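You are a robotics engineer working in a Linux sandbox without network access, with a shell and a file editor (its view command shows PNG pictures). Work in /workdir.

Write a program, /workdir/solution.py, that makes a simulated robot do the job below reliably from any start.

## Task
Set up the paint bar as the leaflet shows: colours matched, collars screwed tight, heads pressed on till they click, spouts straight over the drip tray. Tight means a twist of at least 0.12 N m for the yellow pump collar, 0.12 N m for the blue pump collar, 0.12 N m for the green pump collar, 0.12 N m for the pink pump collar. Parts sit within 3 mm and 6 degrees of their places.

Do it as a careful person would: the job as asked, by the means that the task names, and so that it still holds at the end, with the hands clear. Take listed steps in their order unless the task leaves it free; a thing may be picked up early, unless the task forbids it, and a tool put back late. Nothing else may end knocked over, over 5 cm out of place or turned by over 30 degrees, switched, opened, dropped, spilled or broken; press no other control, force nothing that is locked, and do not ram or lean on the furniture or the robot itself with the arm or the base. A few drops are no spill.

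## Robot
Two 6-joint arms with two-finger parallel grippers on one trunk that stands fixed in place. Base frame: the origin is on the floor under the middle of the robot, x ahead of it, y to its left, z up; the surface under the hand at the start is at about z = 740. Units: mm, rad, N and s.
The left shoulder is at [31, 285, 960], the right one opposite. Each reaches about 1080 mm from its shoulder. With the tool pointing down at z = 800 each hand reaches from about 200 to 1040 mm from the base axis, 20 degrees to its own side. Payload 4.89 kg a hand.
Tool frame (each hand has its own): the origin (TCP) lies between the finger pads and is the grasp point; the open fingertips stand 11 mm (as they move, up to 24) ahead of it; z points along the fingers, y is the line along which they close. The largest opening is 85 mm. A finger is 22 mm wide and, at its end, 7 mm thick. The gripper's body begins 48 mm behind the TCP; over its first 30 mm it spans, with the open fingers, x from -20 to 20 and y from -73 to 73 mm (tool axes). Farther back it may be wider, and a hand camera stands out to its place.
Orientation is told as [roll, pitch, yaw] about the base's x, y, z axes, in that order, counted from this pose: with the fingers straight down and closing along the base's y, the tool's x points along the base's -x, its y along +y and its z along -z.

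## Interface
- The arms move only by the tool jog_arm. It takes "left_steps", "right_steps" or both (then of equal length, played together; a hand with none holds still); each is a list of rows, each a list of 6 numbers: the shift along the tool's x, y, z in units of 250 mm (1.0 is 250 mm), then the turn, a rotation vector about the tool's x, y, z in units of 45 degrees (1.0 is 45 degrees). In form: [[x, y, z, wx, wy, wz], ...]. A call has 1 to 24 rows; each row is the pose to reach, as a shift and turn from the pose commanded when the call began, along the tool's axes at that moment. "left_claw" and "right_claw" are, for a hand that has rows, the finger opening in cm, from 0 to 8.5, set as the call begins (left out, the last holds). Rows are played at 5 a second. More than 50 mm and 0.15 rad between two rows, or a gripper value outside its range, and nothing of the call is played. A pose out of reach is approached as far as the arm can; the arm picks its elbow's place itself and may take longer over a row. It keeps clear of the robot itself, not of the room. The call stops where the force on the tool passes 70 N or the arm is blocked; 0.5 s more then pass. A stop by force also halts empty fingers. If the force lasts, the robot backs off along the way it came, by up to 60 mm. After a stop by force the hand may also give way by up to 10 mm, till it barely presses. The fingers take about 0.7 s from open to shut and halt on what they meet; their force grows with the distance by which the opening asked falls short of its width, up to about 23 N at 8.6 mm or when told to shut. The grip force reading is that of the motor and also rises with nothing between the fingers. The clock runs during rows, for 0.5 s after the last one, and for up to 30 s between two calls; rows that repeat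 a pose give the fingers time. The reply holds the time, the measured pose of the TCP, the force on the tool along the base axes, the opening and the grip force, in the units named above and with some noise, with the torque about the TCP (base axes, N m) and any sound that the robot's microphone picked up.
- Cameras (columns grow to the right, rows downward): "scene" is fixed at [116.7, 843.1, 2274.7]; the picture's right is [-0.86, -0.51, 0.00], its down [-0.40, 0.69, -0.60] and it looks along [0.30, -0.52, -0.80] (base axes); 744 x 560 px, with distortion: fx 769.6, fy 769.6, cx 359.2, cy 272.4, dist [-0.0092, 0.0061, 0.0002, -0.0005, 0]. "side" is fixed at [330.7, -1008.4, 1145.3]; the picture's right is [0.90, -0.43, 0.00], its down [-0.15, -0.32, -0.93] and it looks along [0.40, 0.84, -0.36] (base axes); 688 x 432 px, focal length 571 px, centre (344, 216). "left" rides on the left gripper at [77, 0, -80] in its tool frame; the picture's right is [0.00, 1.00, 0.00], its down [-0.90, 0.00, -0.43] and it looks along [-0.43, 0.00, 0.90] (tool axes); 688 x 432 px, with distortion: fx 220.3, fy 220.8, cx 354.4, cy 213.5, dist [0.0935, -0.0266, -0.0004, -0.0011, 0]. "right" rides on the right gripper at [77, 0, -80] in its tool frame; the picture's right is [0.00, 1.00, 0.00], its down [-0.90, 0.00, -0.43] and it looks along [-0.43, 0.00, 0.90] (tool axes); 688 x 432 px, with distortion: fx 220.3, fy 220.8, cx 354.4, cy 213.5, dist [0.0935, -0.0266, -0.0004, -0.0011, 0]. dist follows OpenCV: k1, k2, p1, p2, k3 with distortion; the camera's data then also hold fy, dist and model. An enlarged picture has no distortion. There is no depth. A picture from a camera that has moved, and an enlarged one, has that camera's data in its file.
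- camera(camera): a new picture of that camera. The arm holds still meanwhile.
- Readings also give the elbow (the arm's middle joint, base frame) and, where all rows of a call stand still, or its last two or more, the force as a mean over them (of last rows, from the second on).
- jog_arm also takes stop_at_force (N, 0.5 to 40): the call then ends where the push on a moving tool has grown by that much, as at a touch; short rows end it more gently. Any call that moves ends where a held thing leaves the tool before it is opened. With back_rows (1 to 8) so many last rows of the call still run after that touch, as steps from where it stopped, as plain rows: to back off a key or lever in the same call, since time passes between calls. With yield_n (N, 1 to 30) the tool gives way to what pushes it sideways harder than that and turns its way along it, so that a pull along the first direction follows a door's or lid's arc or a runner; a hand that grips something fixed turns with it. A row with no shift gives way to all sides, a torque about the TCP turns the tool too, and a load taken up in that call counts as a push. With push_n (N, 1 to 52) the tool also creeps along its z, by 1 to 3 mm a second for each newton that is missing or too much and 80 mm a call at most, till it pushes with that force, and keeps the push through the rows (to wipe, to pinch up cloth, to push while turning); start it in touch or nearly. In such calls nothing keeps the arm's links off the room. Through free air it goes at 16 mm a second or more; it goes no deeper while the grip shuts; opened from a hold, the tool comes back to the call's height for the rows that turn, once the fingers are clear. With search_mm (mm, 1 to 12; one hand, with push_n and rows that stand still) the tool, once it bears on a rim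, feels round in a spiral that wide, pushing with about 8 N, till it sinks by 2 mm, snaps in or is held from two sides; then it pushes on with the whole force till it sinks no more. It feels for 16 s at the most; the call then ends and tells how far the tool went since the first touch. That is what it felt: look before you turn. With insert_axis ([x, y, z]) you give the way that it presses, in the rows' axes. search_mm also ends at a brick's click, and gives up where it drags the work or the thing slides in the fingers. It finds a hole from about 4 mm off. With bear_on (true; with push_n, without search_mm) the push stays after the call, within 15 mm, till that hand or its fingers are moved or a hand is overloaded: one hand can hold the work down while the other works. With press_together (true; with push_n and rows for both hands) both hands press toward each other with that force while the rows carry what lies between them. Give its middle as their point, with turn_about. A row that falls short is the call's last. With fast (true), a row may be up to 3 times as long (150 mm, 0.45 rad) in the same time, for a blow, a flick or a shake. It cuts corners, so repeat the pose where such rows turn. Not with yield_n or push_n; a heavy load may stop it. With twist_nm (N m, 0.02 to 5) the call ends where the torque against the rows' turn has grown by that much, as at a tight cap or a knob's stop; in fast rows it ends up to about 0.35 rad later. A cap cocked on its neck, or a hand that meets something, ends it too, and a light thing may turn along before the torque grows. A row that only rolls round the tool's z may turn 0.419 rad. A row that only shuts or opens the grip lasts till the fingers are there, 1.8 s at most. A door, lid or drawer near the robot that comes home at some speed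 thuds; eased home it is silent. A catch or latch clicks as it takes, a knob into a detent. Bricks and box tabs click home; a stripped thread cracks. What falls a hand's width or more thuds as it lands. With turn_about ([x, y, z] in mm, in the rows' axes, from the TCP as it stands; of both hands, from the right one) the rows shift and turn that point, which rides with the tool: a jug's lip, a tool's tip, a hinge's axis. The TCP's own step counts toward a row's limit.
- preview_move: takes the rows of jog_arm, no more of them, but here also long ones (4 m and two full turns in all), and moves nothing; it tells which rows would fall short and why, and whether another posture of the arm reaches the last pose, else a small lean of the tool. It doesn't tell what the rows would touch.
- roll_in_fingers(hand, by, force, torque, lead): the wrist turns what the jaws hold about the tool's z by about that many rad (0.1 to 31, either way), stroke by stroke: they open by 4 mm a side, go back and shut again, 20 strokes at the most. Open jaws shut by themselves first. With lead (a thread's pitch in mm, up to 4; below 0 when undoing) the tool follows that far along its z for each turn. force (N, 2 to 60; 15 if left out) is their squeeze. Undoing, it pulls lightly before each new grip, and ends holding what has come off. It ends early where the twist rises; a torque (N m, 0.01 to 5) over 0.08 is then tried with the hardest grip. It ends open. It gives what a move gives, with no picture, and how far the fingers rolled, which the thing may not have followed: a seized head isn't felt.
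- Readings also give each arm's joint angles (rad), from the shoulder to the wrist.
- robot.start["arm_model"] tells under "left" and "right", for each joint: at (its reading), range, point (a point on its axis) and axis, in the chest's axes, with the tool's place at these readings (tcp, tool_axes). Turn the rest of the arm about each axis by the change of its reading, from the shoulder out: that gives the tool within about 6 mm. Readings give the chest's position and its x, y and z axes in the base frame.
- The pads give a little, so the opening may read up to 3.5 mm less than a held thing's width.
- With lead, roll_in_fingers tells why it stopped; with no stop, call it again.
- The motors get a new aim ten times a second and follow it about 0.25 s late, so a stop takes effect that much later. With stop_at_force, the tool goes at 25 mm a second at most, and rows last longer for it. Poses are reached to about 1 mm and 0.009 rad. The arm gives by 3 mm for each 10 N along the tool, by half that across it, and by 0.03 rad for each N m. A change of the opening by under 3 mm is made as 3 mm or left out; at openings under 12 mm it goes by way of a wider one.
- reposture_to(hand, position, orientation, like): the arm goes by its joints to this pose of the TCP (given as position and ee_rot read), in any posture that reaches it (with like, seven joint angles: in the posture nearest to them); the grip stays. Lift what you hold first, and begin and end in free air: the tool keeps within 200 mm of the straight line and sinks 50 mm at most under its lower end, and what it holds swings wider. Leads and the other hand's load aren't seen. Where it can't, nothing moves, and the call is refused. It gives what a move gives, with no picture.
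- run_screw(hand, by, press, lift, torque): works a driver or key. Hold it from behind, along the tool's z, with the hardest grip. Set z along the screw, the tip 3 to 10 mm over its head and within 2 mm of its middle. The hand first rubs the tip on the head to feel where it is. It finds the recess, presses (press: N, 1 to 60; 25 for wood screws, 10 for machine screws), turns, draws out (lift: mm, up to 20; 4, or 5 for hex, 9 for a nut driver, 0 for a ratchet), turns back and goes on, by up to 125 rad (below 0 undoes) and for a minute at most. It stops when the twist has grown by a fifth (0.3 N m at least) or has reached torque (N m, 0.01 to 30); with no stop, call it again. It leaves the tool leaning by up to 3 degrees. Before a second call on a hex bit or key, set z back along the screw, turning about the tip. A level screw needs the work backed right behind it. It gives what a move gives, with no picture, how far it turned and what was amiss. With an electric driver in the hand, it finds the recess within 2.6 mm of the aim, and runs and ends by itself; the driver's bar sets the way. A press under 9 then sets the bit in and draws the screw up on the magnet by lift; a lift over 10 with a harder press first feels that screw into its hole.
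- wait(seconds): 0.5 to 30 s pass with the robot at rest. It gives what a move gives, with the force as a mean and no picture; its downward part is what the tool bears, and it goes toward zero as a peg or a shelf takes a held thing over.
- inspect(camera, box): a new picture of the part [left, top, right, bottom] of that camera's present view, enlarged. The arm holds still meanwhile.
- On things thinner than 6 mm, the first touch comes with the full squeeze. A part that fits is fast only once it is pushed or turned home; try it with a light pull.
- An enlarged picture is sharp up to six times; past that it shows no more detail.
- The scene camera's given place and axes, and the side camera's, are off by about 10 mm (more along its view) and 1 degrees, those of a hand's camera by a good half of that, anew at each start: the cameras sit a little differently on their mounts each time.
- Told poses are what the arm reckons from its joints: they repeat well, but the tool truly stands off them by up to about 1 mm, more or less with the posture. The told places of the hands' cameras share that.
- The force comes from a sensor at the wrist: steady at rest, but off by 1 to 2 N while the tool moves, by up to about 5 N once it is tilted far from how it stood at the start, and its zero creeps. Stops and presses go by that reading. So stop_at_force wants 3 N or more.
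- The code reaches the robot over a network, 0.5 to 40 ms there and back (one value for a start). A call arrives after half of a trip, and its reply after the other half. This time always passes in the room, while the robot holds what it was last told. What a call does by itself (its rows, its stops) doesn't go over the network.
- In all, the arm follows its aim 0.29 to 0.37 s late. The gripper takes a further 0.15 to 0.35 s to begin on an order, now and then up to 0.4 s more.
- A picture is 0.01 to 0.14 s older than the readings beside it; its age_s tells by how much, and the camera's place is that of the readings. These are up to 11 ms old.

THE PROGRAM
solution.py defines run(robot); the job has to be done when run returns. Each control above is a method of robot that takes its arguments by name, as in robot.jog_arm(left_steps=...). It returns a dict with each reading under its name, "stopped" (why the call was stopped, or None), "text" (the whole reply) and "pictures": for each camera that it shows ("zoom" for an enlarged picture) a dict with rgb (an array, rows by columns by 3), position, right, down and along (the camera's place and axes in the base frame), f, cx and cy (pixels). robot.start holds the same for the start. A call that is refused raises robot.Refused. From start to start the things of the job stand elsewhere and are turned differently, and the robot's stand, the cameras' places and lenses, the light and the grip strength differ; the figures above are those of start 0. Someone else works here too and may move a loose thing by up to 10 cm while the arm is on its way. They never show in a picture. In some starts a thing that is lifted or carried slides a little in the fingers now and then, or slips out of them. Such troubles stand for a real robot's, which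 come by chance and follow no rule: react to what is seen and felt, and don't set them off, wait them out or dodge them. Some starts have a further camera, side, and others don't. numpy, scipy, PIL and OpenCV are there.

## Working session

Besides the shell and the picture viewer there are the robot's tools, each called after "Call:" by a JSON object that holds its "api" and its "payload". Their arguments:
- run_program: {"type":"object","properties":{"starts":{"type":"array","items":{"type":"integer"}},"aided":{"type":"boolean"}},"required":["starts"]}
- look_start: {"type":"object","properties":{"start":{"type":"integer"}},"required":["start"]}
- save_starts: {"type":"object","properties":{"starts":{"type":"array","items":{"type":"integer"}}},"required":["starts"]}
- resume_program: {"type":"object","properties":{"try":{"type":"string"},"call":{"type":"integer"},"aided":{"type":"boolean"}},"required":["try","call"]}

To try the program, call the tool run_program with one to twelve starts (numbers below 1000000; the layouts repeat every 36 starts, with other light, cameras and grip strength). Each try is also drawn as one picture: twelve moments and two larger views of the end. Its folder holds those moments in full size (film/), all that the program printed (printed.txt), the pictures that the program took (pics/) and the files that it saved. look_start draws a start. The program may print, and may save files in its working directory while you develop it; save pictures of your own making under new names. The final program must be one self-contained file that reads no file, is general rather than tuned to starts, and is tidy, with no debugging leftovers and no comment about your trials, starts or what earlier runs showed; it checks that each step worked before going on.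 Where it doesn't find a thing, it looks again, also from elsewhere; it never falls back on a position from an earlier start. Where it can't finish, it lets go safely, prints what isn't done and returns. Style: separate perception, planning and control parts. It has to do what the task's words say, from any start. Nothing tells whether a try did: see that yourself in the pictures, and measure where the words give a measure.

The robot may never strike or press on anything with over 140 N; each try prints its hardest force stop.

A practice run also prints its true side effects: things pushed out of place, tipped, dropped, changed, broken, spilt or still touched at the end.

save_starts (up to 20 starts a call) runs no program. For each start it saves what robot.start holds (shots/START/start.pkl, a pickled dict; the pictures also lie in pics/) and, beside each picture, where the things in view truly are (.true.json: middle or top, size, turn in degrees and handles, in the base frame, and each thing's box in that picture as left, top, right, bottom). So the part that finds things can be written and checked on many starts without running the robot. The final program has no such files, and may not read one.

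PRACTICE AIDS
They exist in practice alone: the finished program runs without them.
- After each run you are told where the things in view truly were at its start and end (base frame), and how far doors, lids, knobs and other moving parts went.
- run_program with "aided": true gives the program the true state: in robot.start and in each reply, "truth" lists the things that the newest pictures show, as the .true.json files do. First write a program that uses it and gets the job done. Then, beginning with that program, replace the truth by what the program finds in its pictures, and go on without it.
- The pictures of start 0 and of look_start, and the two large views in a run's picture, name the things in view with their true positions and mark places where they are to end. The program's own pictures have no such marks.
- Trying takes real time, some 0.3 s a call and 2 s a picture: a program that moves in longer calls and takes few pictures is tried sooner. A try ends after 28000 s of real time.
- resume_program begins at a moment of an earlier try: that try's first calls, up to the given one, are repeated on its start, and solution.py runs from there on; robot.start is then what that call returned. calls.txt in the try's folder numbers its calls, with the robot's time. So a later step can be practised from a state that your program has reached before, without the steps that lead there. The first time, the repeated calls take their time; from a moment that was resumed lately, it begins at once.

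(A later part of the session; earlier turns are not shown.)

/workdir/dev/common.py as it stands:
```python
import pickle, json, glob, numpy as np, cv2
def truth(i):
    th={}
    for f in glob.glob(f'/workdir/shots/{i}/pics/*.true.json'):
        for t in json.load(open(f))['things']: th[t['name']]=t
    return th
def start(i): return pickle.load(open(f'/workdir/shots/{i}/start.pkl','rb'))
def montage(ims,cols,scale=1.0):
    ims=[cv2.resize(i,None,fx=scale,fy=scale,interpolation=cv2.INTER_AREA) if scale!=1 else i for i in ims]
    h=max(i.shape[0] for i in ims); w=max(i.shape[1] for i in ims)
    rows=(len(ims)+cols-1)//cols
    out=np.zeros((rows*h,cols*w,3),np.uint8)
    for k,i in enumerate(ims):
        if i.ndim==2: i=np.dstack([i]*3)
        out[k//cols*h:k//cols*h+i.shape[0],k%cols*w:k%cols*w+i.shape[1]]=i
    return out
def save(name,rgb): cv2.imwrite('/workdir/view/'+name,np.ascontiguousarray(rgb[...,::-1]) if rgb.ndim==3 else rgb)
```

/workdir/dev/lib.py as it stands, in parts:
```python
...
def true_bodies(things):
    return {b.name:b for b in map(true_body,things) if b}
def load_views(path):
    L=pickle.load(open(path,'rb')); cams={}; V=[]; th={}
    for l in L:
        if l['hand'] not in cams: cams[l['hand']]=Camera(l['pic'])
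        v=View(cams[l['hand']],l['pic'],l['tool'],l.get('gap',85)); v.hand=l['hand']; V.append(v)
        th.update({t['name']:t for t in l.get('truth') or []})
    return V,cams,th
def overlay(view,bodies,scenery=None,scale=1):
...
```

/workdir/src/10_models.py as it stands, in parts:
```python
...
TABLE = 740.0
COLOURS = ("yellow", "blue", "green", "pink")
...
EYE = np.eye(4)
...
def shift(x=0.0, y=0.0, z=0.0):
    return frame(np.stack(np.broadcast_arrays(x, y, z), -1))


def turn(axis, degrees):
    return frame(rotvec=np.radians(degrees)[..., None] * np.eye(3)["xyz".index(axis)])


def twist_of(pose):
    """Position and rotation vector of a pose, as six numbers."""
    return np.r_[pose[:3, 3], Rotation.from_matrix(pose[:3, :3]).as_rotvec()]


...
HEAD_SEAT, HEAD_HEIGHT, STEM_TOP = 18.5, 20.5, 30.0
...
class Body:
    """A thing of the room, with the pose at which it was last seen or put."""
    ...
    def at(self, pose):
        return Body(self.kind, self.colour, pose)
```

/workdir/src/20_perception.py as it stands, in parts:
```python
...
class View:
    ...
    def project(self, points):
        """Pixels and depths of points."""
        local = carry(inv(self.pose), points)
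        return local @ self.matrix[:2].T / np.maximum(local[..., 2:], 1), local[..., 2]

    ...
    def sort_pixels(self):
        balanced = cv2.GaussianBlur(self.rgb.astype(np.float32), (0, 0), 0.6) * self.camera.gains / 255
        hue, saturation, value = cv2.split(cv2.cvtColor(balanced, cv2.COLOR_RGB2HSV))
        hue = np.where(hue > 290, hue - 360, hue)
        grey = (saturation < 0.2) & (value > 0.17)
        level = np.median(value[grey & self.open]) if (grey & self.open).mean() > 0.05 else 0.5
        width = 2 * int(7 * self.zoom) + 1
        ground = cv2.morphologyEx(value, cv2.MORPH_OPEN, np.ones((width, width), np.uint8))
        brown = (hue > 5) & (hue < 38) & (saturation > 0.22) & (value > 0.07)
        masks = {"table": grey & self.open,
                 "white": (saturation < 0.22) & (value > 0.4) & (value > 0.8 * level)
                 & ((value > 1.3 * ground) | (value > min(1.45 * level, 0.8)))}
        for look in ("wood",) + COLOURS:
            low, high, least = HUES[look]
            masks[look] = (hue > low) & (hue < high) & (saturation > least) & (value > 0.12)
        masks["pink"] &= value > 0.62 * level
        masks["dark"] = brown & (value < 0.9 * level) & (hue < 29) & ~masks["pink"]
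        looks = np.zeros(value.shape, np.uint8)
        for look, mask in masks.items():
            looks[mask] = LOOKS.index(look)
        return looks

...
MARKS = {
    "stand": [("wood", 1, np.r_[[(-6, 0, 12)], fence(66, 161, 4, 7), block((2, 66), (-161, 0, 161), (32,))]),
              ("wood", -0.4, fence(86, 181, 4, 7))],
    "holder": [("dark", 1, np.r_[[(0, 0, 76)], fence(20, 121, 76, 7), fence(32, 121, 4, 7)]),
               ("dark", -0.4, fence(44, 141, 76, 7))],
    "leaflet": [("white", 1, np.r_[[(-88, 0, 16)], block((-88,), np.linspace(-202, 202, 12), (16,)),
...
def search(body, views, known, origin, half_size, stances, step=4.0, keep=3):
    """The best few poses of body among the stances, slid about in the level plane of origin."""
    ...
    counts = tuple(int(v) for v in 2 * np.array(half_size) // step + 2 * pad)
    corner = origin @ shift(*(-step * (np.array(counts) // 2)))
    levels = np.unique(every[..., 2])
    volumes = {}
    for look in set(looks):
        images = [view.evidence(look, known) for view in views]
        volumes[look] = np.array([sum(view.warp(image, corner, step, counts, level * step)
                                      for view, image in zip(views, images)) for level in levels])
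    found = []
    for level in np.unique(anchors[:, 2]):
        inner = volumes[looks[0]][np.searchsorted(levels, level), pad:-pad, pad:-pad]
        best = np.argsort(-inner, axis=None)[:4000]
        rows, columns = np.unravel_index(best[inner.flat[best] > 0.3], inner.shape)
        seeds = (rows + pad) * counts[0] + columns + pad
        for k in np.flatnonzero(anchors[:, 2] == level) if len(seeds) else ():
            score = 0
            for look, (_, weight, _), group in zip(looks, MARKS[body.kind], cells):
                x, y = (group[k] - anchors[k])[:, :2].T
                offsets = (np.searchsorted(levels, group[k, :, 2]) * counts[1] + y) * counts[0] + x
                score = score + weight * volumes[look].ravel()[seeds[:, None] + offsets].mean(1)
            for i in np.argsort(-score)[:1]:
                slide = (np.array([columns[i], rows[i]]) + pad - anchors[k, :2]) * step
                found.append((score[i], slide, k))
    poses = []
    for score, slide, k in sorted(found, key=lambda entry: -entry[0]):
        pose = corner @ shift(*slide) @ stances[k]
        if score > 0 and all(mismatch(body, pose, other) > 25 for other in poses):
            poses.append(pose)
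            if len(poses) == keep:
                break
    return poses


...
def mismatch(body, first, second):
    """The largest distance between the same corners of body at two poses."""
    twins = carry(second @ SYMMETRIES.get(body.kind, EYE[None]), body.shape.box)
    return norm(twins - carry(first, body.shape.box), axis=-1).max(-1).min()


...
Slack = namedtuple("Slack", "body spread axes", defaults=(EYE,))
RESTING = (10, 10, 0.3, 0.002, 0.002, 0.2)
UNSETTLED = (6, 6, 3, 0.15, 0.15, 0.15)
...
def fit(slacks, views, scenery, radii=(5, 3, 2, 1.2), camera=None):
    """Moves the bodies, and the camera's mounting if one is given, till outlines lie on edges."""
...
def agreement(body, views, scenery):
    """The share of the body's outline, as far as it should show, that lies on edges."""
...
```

View /workdir/view/a.png

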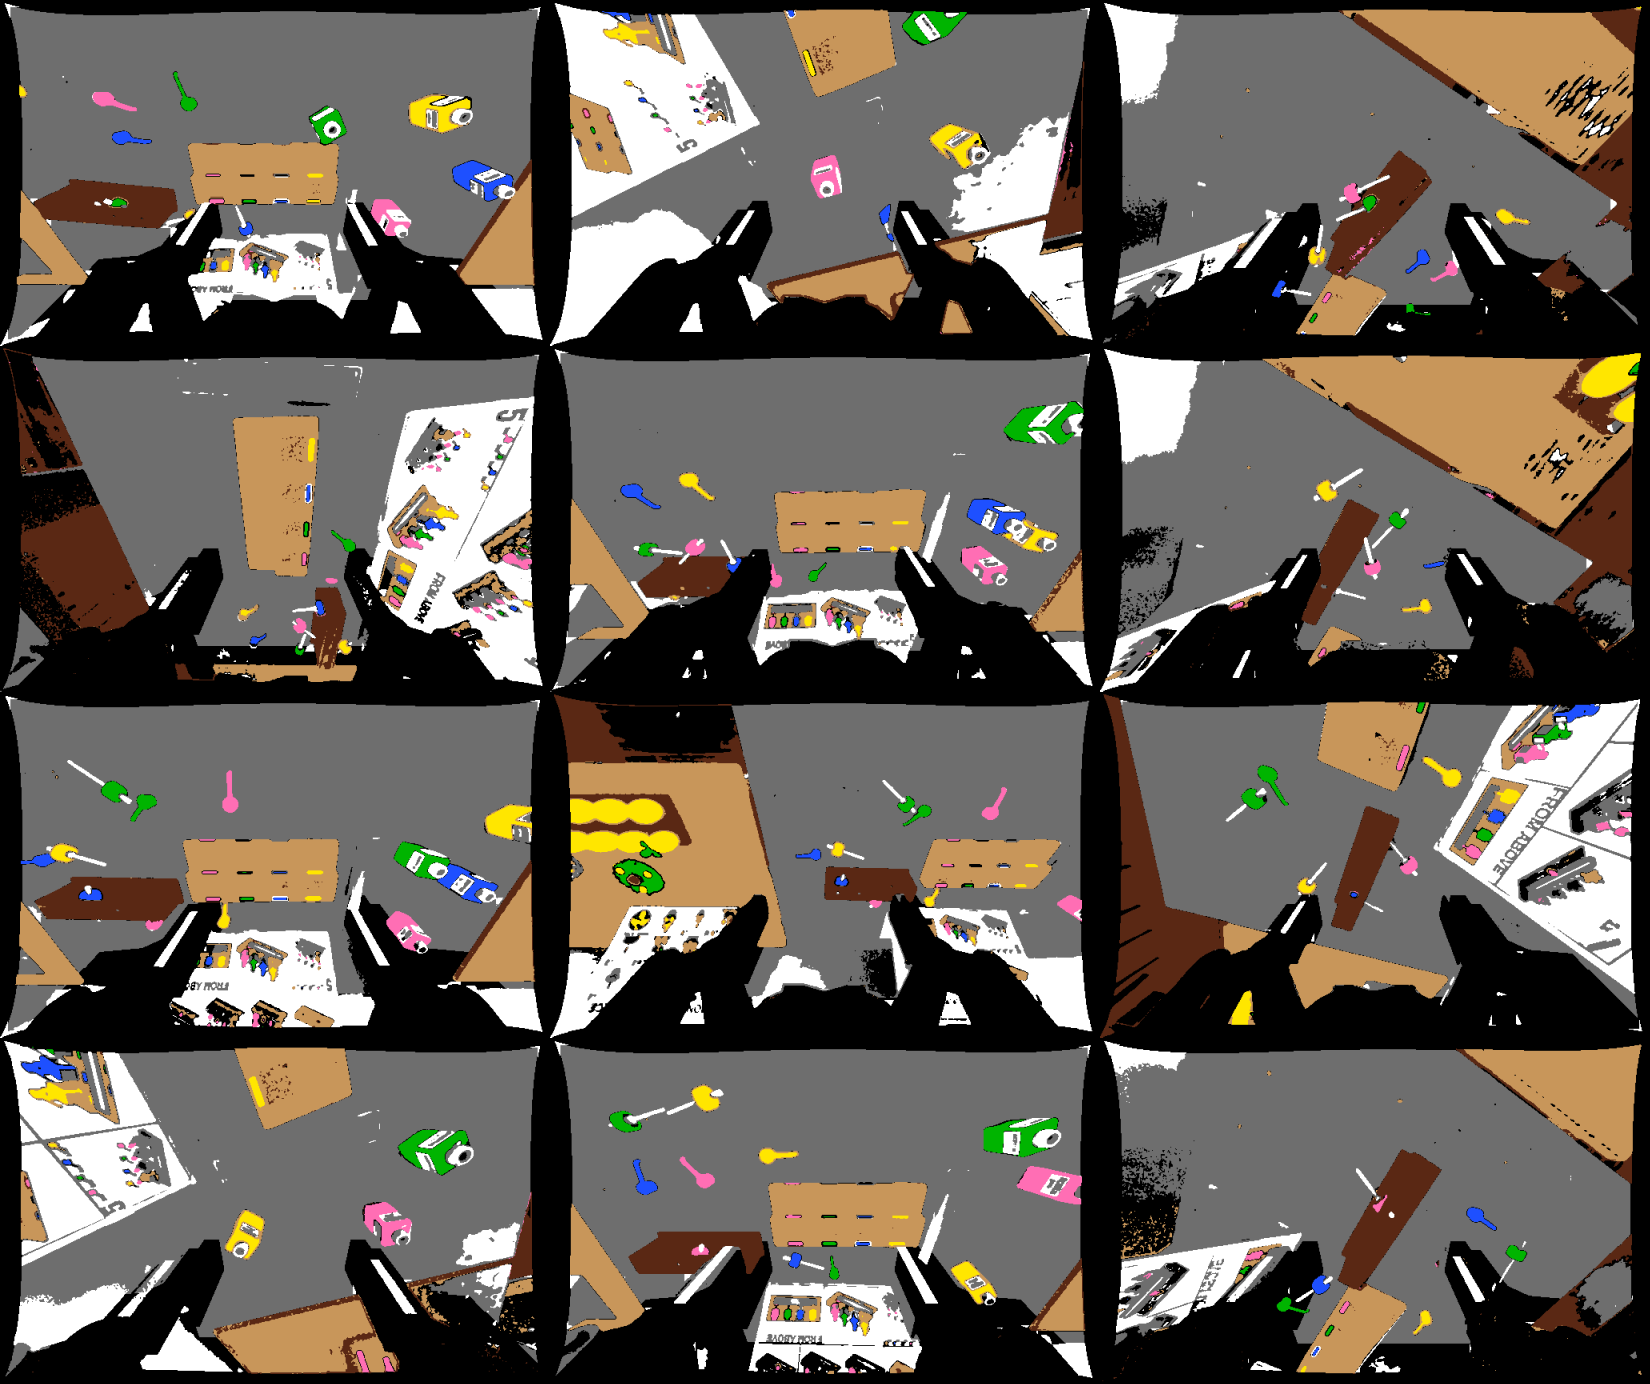

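```bash
cd /workdir/src && python - <<'EOF'
s=open('20_perception.py').read()
s=s.replace('''"white": (saturation < 0.22) & (value > 0.4) & (value > 0.8 * level)''','''"white": self.open & (saturation < 0.22) & (value > 0.4) & (value > 0.8 * level)''')
a=s.index('    found = []\n    for level in np.unique(anchors'); b=s.index('    poses = []\n    for score')
s=s[:a]+'''    offsets = [(np.searchsorted(levels, group[..., 2]) * counts[1] + group[..., 1] - anchors[:, 1:2])
               * counts[0] + group[..., 0] - anchors[:, :1] for group in cells]
    found = []
    for level in np.unique(anchors[:, 2]):
        inner = volumes[looks[0]][np.searchsorted(levels, level), pad:-pad, pad:-pad]
        best = np.argsort(-inner, axis=None)[:4000]
        rows, columns = np.array(np.unravel_index(best[inner.flat[best] > 0.3], inner.shape)) + pad
        seeds, chosen = rows * counts[0] + columns, np.flatnonzero(anchors[:, 2] == level)
        for batch in np.array_split(chosen, 1 + len(chosen) * len(seeds) // 20000) if len(seeds) else ():
            scores = sum(weight * volumes[look].ravel()[seeds[:, None] + offset[batch, None]].mean(-1)
                         for look, (_, weight, _), offset in zip(looks, MARKS[body.kind], offsets))
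            for k, score, i in zip(batch, scores.max(1), scores.argmax(1)):
                found.append((score, (np.array([columns[i], rows[i]]) - anchors[k, :2]) * step, k))
'''+s[b:]
s=s.replace('''    for score, slide, k in sorted(found, key=lambda entry: -entry[0]):
        pose''','''    for score, slide, k in sorted(found, key=lambda entry: -entry[0])[:400]:
        pose''')
s+='''

def spun(poses, start, stop, step):
    """Each of these poses at a range of turns about the vertical."""
    return (turn("z", np.arange(start, stop, step))[:, None] @ np.array(poses)).reshape(-1, 4, 4)


# How each thing may lie on the table: first the usual ways, then those after a fall.
STANCES = {
    "stand": [spun([EYE], -80, 80, 3)],
    "holder": [spun([EYE], 0, 180, 3)],
    "leaflet": [spun([EYE], -45, 45, 3)],
    "tray": [spun([EYE], 0, 360, 1.5), spun([shift(z=z) for z in (8, 16)], 0, 360, 1.5)],
    "bottle": [spun([EYE], 0, 90, 6),
               np.r_[spun([shift(z=z) for z in (8, 16, 36)], 0, 90, 6),
                     spun([shift(z=z) @ turn("y", lean) for z in (23, 35, 47, 59)
                           for lean in (60, 75, 90, 105)], 0, 360, 8)]],
    "pump": [spun([shift(z=z) @ turn("y", 88) for z in (16.5, 24.5)], 0, 360, 4),
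             spun([shift(z=z) @ turn("y", lean) for z in range(16, 112, 4) for lean in range(0, 150, 8)
                   if -30 * np.cos(np.radians(lean)) < z > 80 * np.cos(np.radians(lean))], 0, 360, 8)],
    "head": [spun([EYE], 0, 360, 6),
             spun([shift(z=z) @ stance for z in (0, 8, 16, 36) for stance in
                   [EYE, shift(z=HEAD_HEIGHT) @ turn("x", 180)]
                   + [shift(z=12.5) @ turn("y", 10) @ turn("x", side) for side in (90, -90)]], 0, 360, 8)],
}
WORK_AREA = (shift(780, 0, TABLE), (440, 700))
SURE = {"stand": 0.45, "holder": 0.4, "leaflet": 0.3, "tray": 0.45, "bottle": 0.5, "pump": 0.45, "head": 0.5}


def find(body, views, known, origin=WORK_AREA[0], half_size=WORK_AREA[1]):
    """Looks for body in these views; gives the best pose that fits, and how well it does."""
    known = [other for other in known if other.name != body.name]
    best = (None, 0.0)
    for unusual, stances in enumerate(STANCES[body.kind]):
        for pose in search(body, views, known, origin, half_size, stances):
            trial = body.at(pose)
            fit([Slack(trial, UNSETTLED if unusual or body.kind == "pump" else RESTING)], views, known)
            score = agreement(trial, views, known) - 0.05 * unusual
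            if score > best[1]:
                best = (trial.pose, score)
        if best[1] > SURE[body.kind] + 0.15:
            break
    return best


def calibrate(camera, stand, views):
    """Learns the camera's mounting from its views of the stand."""
    own = [view for view in views if view.camera is camera]
    fit([Slack(stand, RESTING)], own, [], (16, 12, 9, 6, 4, 3, 2, 1.5, 1.2), camera)
    return agreement(stand, own, [])
'''
open('20_perception.py','w').write(s)
EOF
cd ../dev && cat > p1.py <<'EOF'
exec(open('/workdir/dev/lib.py').read())
def err(b,T):
    if b.pose is None: return 'NONE'
    d=b.pose[:3,3]-T.pose[:3,3]
    return f'{d.round(1)} mis {mismatch(b,b.pose,T.pose):.1f}'
for path in sys.argv[1:]:
    V,cams,th=load_views(path); T=true_bodies(th.values()); t=time.time()
    first=[V[0],V[1],V[2]]
    st=Body('stand'); st.pose=search(st,first,[],shift(780,0,TABLE),(300,350),STANCES['stand'][0])[0]; print(path,'rough',err(st,T['stand']))
    for h,c in cams.items():
        s=st.at(st.pose); q=calibrate(c,s,V); print(h,round(q,2),err(s,T['stand']),twist_of(c.correction)*[1,1,1,1e3,1e3,1e3],round(time.time()-t,1))
    known=[s]
    for b in [Body('leaflet'),Body('holder')]+[Body(k,c) for k in('bottle','pump','head') for c in COLOURS]+[Body('tray')]:
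        t=time.time(); b.pose,q=find(b,V,known)
        print(f'  {b.name:14s} q={q:.2f} t={time.time()-t:.1f}',err(b,T[b.name]) if b.name in T else twist_of(b.pose) if b.pose is not None else None)
        if b.pose is not None: known.append(b)
    save('a.png',montage([overlay(V[k],known) for k in(3,4,5,6,9,11)],2,1.3))
EOF
python p1.py ../runs/008_start4/log.pkl ../runs/008_start14/log.pkl
```

```text
../runs/008_start4/log.pkl rough [  7. -12.   0.] mis 19.3
left 0.74 [ 0.  -0.1  0.1] mis 0.5 [ 8.11 -4.62  0.06  1.   -2.51 -3.72] 0.3
right 0.81 [-0.4 -0.3 -0.1] mis 0.9 [ 1.26  3.97 -7.22  6.74  2.79 10.69] 0.5
  leaflet        q=0.41 t=0.4 [ 5.3  7.2 -0. ] mis 28.1
  holder         q=0.64 t=0.6 [-0.5 -0.3 -0.1] mis 0.9
  yellow bottle  q=0.61 t=1.7 [-0.4  0.5  0.6] mis 1.0
  blue bottle    q=0.73 t=0.4 [-0.3  0.3  0.6] mis 1.0
  green bottle   q=0.76 t=0.4 [-0.1 -0.3  0.4] mis 0.7
  pink bottle    q=0.76 t=0.4 [-0.3 -0.1  0.7] mis 0.8
  yellow pump    q=0.84 t=0.6 [-0.4 -0.8 -0. ] mis 2.1
  blue pump      q=0.91 t=0.6 [-0.9 -0.8  1.3] mis 2.5
  green pump     q=0.87 t=0.7 [-0.8  0.4 -0.1] mis 5.5
  pink pump      q=0.90 t=0.7 [-1.4 -1.1  0.1] mis 2.6
  yellow head    q=0.83 t=0.4 [-1.1 -0.4  0.8] mis 1.5
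  blue head      q=0.76 t=0.4 [-0.5 -0.   0.4] mis 1.1
  green head     q=0.81 t=0.4 [-0.3 -0.3  0.1] mis 0.6
  pink head      q=0.80 t=0.4 [ 0.2 -0.1  0.4] mis 0.6
  tray           q=0.76 t=0.9 [ 2.1 -0.5  0.5] mis 2.6
../runs/008_start14/log.pkl rough [-3. -2.  0.] mis 6.7
left 0.73 [-1.  -0.5  0.1] mis 1.5 [  3.81  -1.51  -7.3  -15.69   2.98  -1.43] 0.3
right 0.77 [ 1.  -1.1 -0.1] mis 1.8 [ 4.4   2.54 13.12 -5.91 12.02  4.75] 0.5
  leaflet        q=0.65 t=0.4 [ 3.1 -8.5 -0.1] mis 11.6
  holder         q=0.63 t=0.6 [ 0.5 -1.4  0.1] mis 2.5
  yellow bottle  q=0.59 t=1.5 [ 0.1 -0.5  0.5] mis 0.7
  blue bottle    q=0.78 t=0.4 [-0.4  0.   0.4] mis 0.6
  green bottle   q=0.63 t=1.6 [-0.3  0.1  0.1] mis 0.7
  pink bottle    q=0.75 t=0.4 [ 0.2 -0.2  0.9] mis 1.0
  yellow pump    q=0.84 t=0.7 [ 0.3 -1.4 -0.2] mis 1.7
  blue pump      q=0.88 t=0.7 [ 1.3 -0.4 -0.6] mis 3.0
  green pump     q=0.84 t=0.6 [-27.6 -43.   -0.2] mis 116.0
  pink pump      q=0.80 t=0.6 [ 0.8 -1.5  0.6] mis 2.4
  yellow head    q=0.75 t=0.4 [-0.3 -1.4  0.4] mis 1.5
  blue head      q=0.78 t=0.4 [-0.3 -0.9  0.2] mis 1.1
  green head     q=0.77 t=0.4 [ 0.1 -0.6 -0.1] mis 1.4
  pink head      q=0.69 t=0.4 [-0.1 -1.8  0.1] mis 1.9
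  tray           q=0.64 t=0.8 [1.1 0.1 0.7] mis 1.5
```

```bash
cd /workdir/dev && cat > /tmp/t3.py <<'EOF'
exec(open('/workdir/dev/lib.py').read())
V,cams,th=load_views('../runs/008_start14/log.pkl'); T=true_bodies(th.values())
for h,c in cams.items(): s=T['stand'].at(T['stand'].pose); calibrate(c,s,V)
known=[s]
for b in [Body('leaflet'),Body('holder')]:
    b.pose,q=find(b,V,known); known.append(b)
b=Body('pump','green')
C=[]
for p in search(b,V,known,*WORK_AREA,STANCES['pump'][0])+[T['green pump'].pose]:
    t=b.at(p); fit([Slack(t,UNSETTLED)],V,known); print(t.pose[:3,3],t.pose[:3,2],agreement(t,V,known)); C.append(t)
ims=[]
for t in (C[0],C[-1]):
  for k in(8,9,11,12,13):
    im=overlay(V[k],[t],known,4); u,v=(V[k].project(t.pose[None,:3,3])[0][0]*4).astype(int); ims.append(im[max(v-150,0):v+150,max(u-180,0):u+180])
save('a.png',montage(ims,5))
save('b.png',montage([overlay(V[k],known,known,2) for k in(4,5)],1,0.9))
EOF
python /tmp/t3.py
```

```text
[648.79 136.97 756.56] [-0.89 -0.45  0.05] 0.25
[647.5  132.75 757.07] [-0.97  0.2   0.12] 0.24611398963730569
[652.31 135.89 757.72] [-0.97 -0.22  0.05] 0.23636363636363636
[ 872.25 -324.34  765.42] [0.56 0.83 0.  ] 0.3241758241758242
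```

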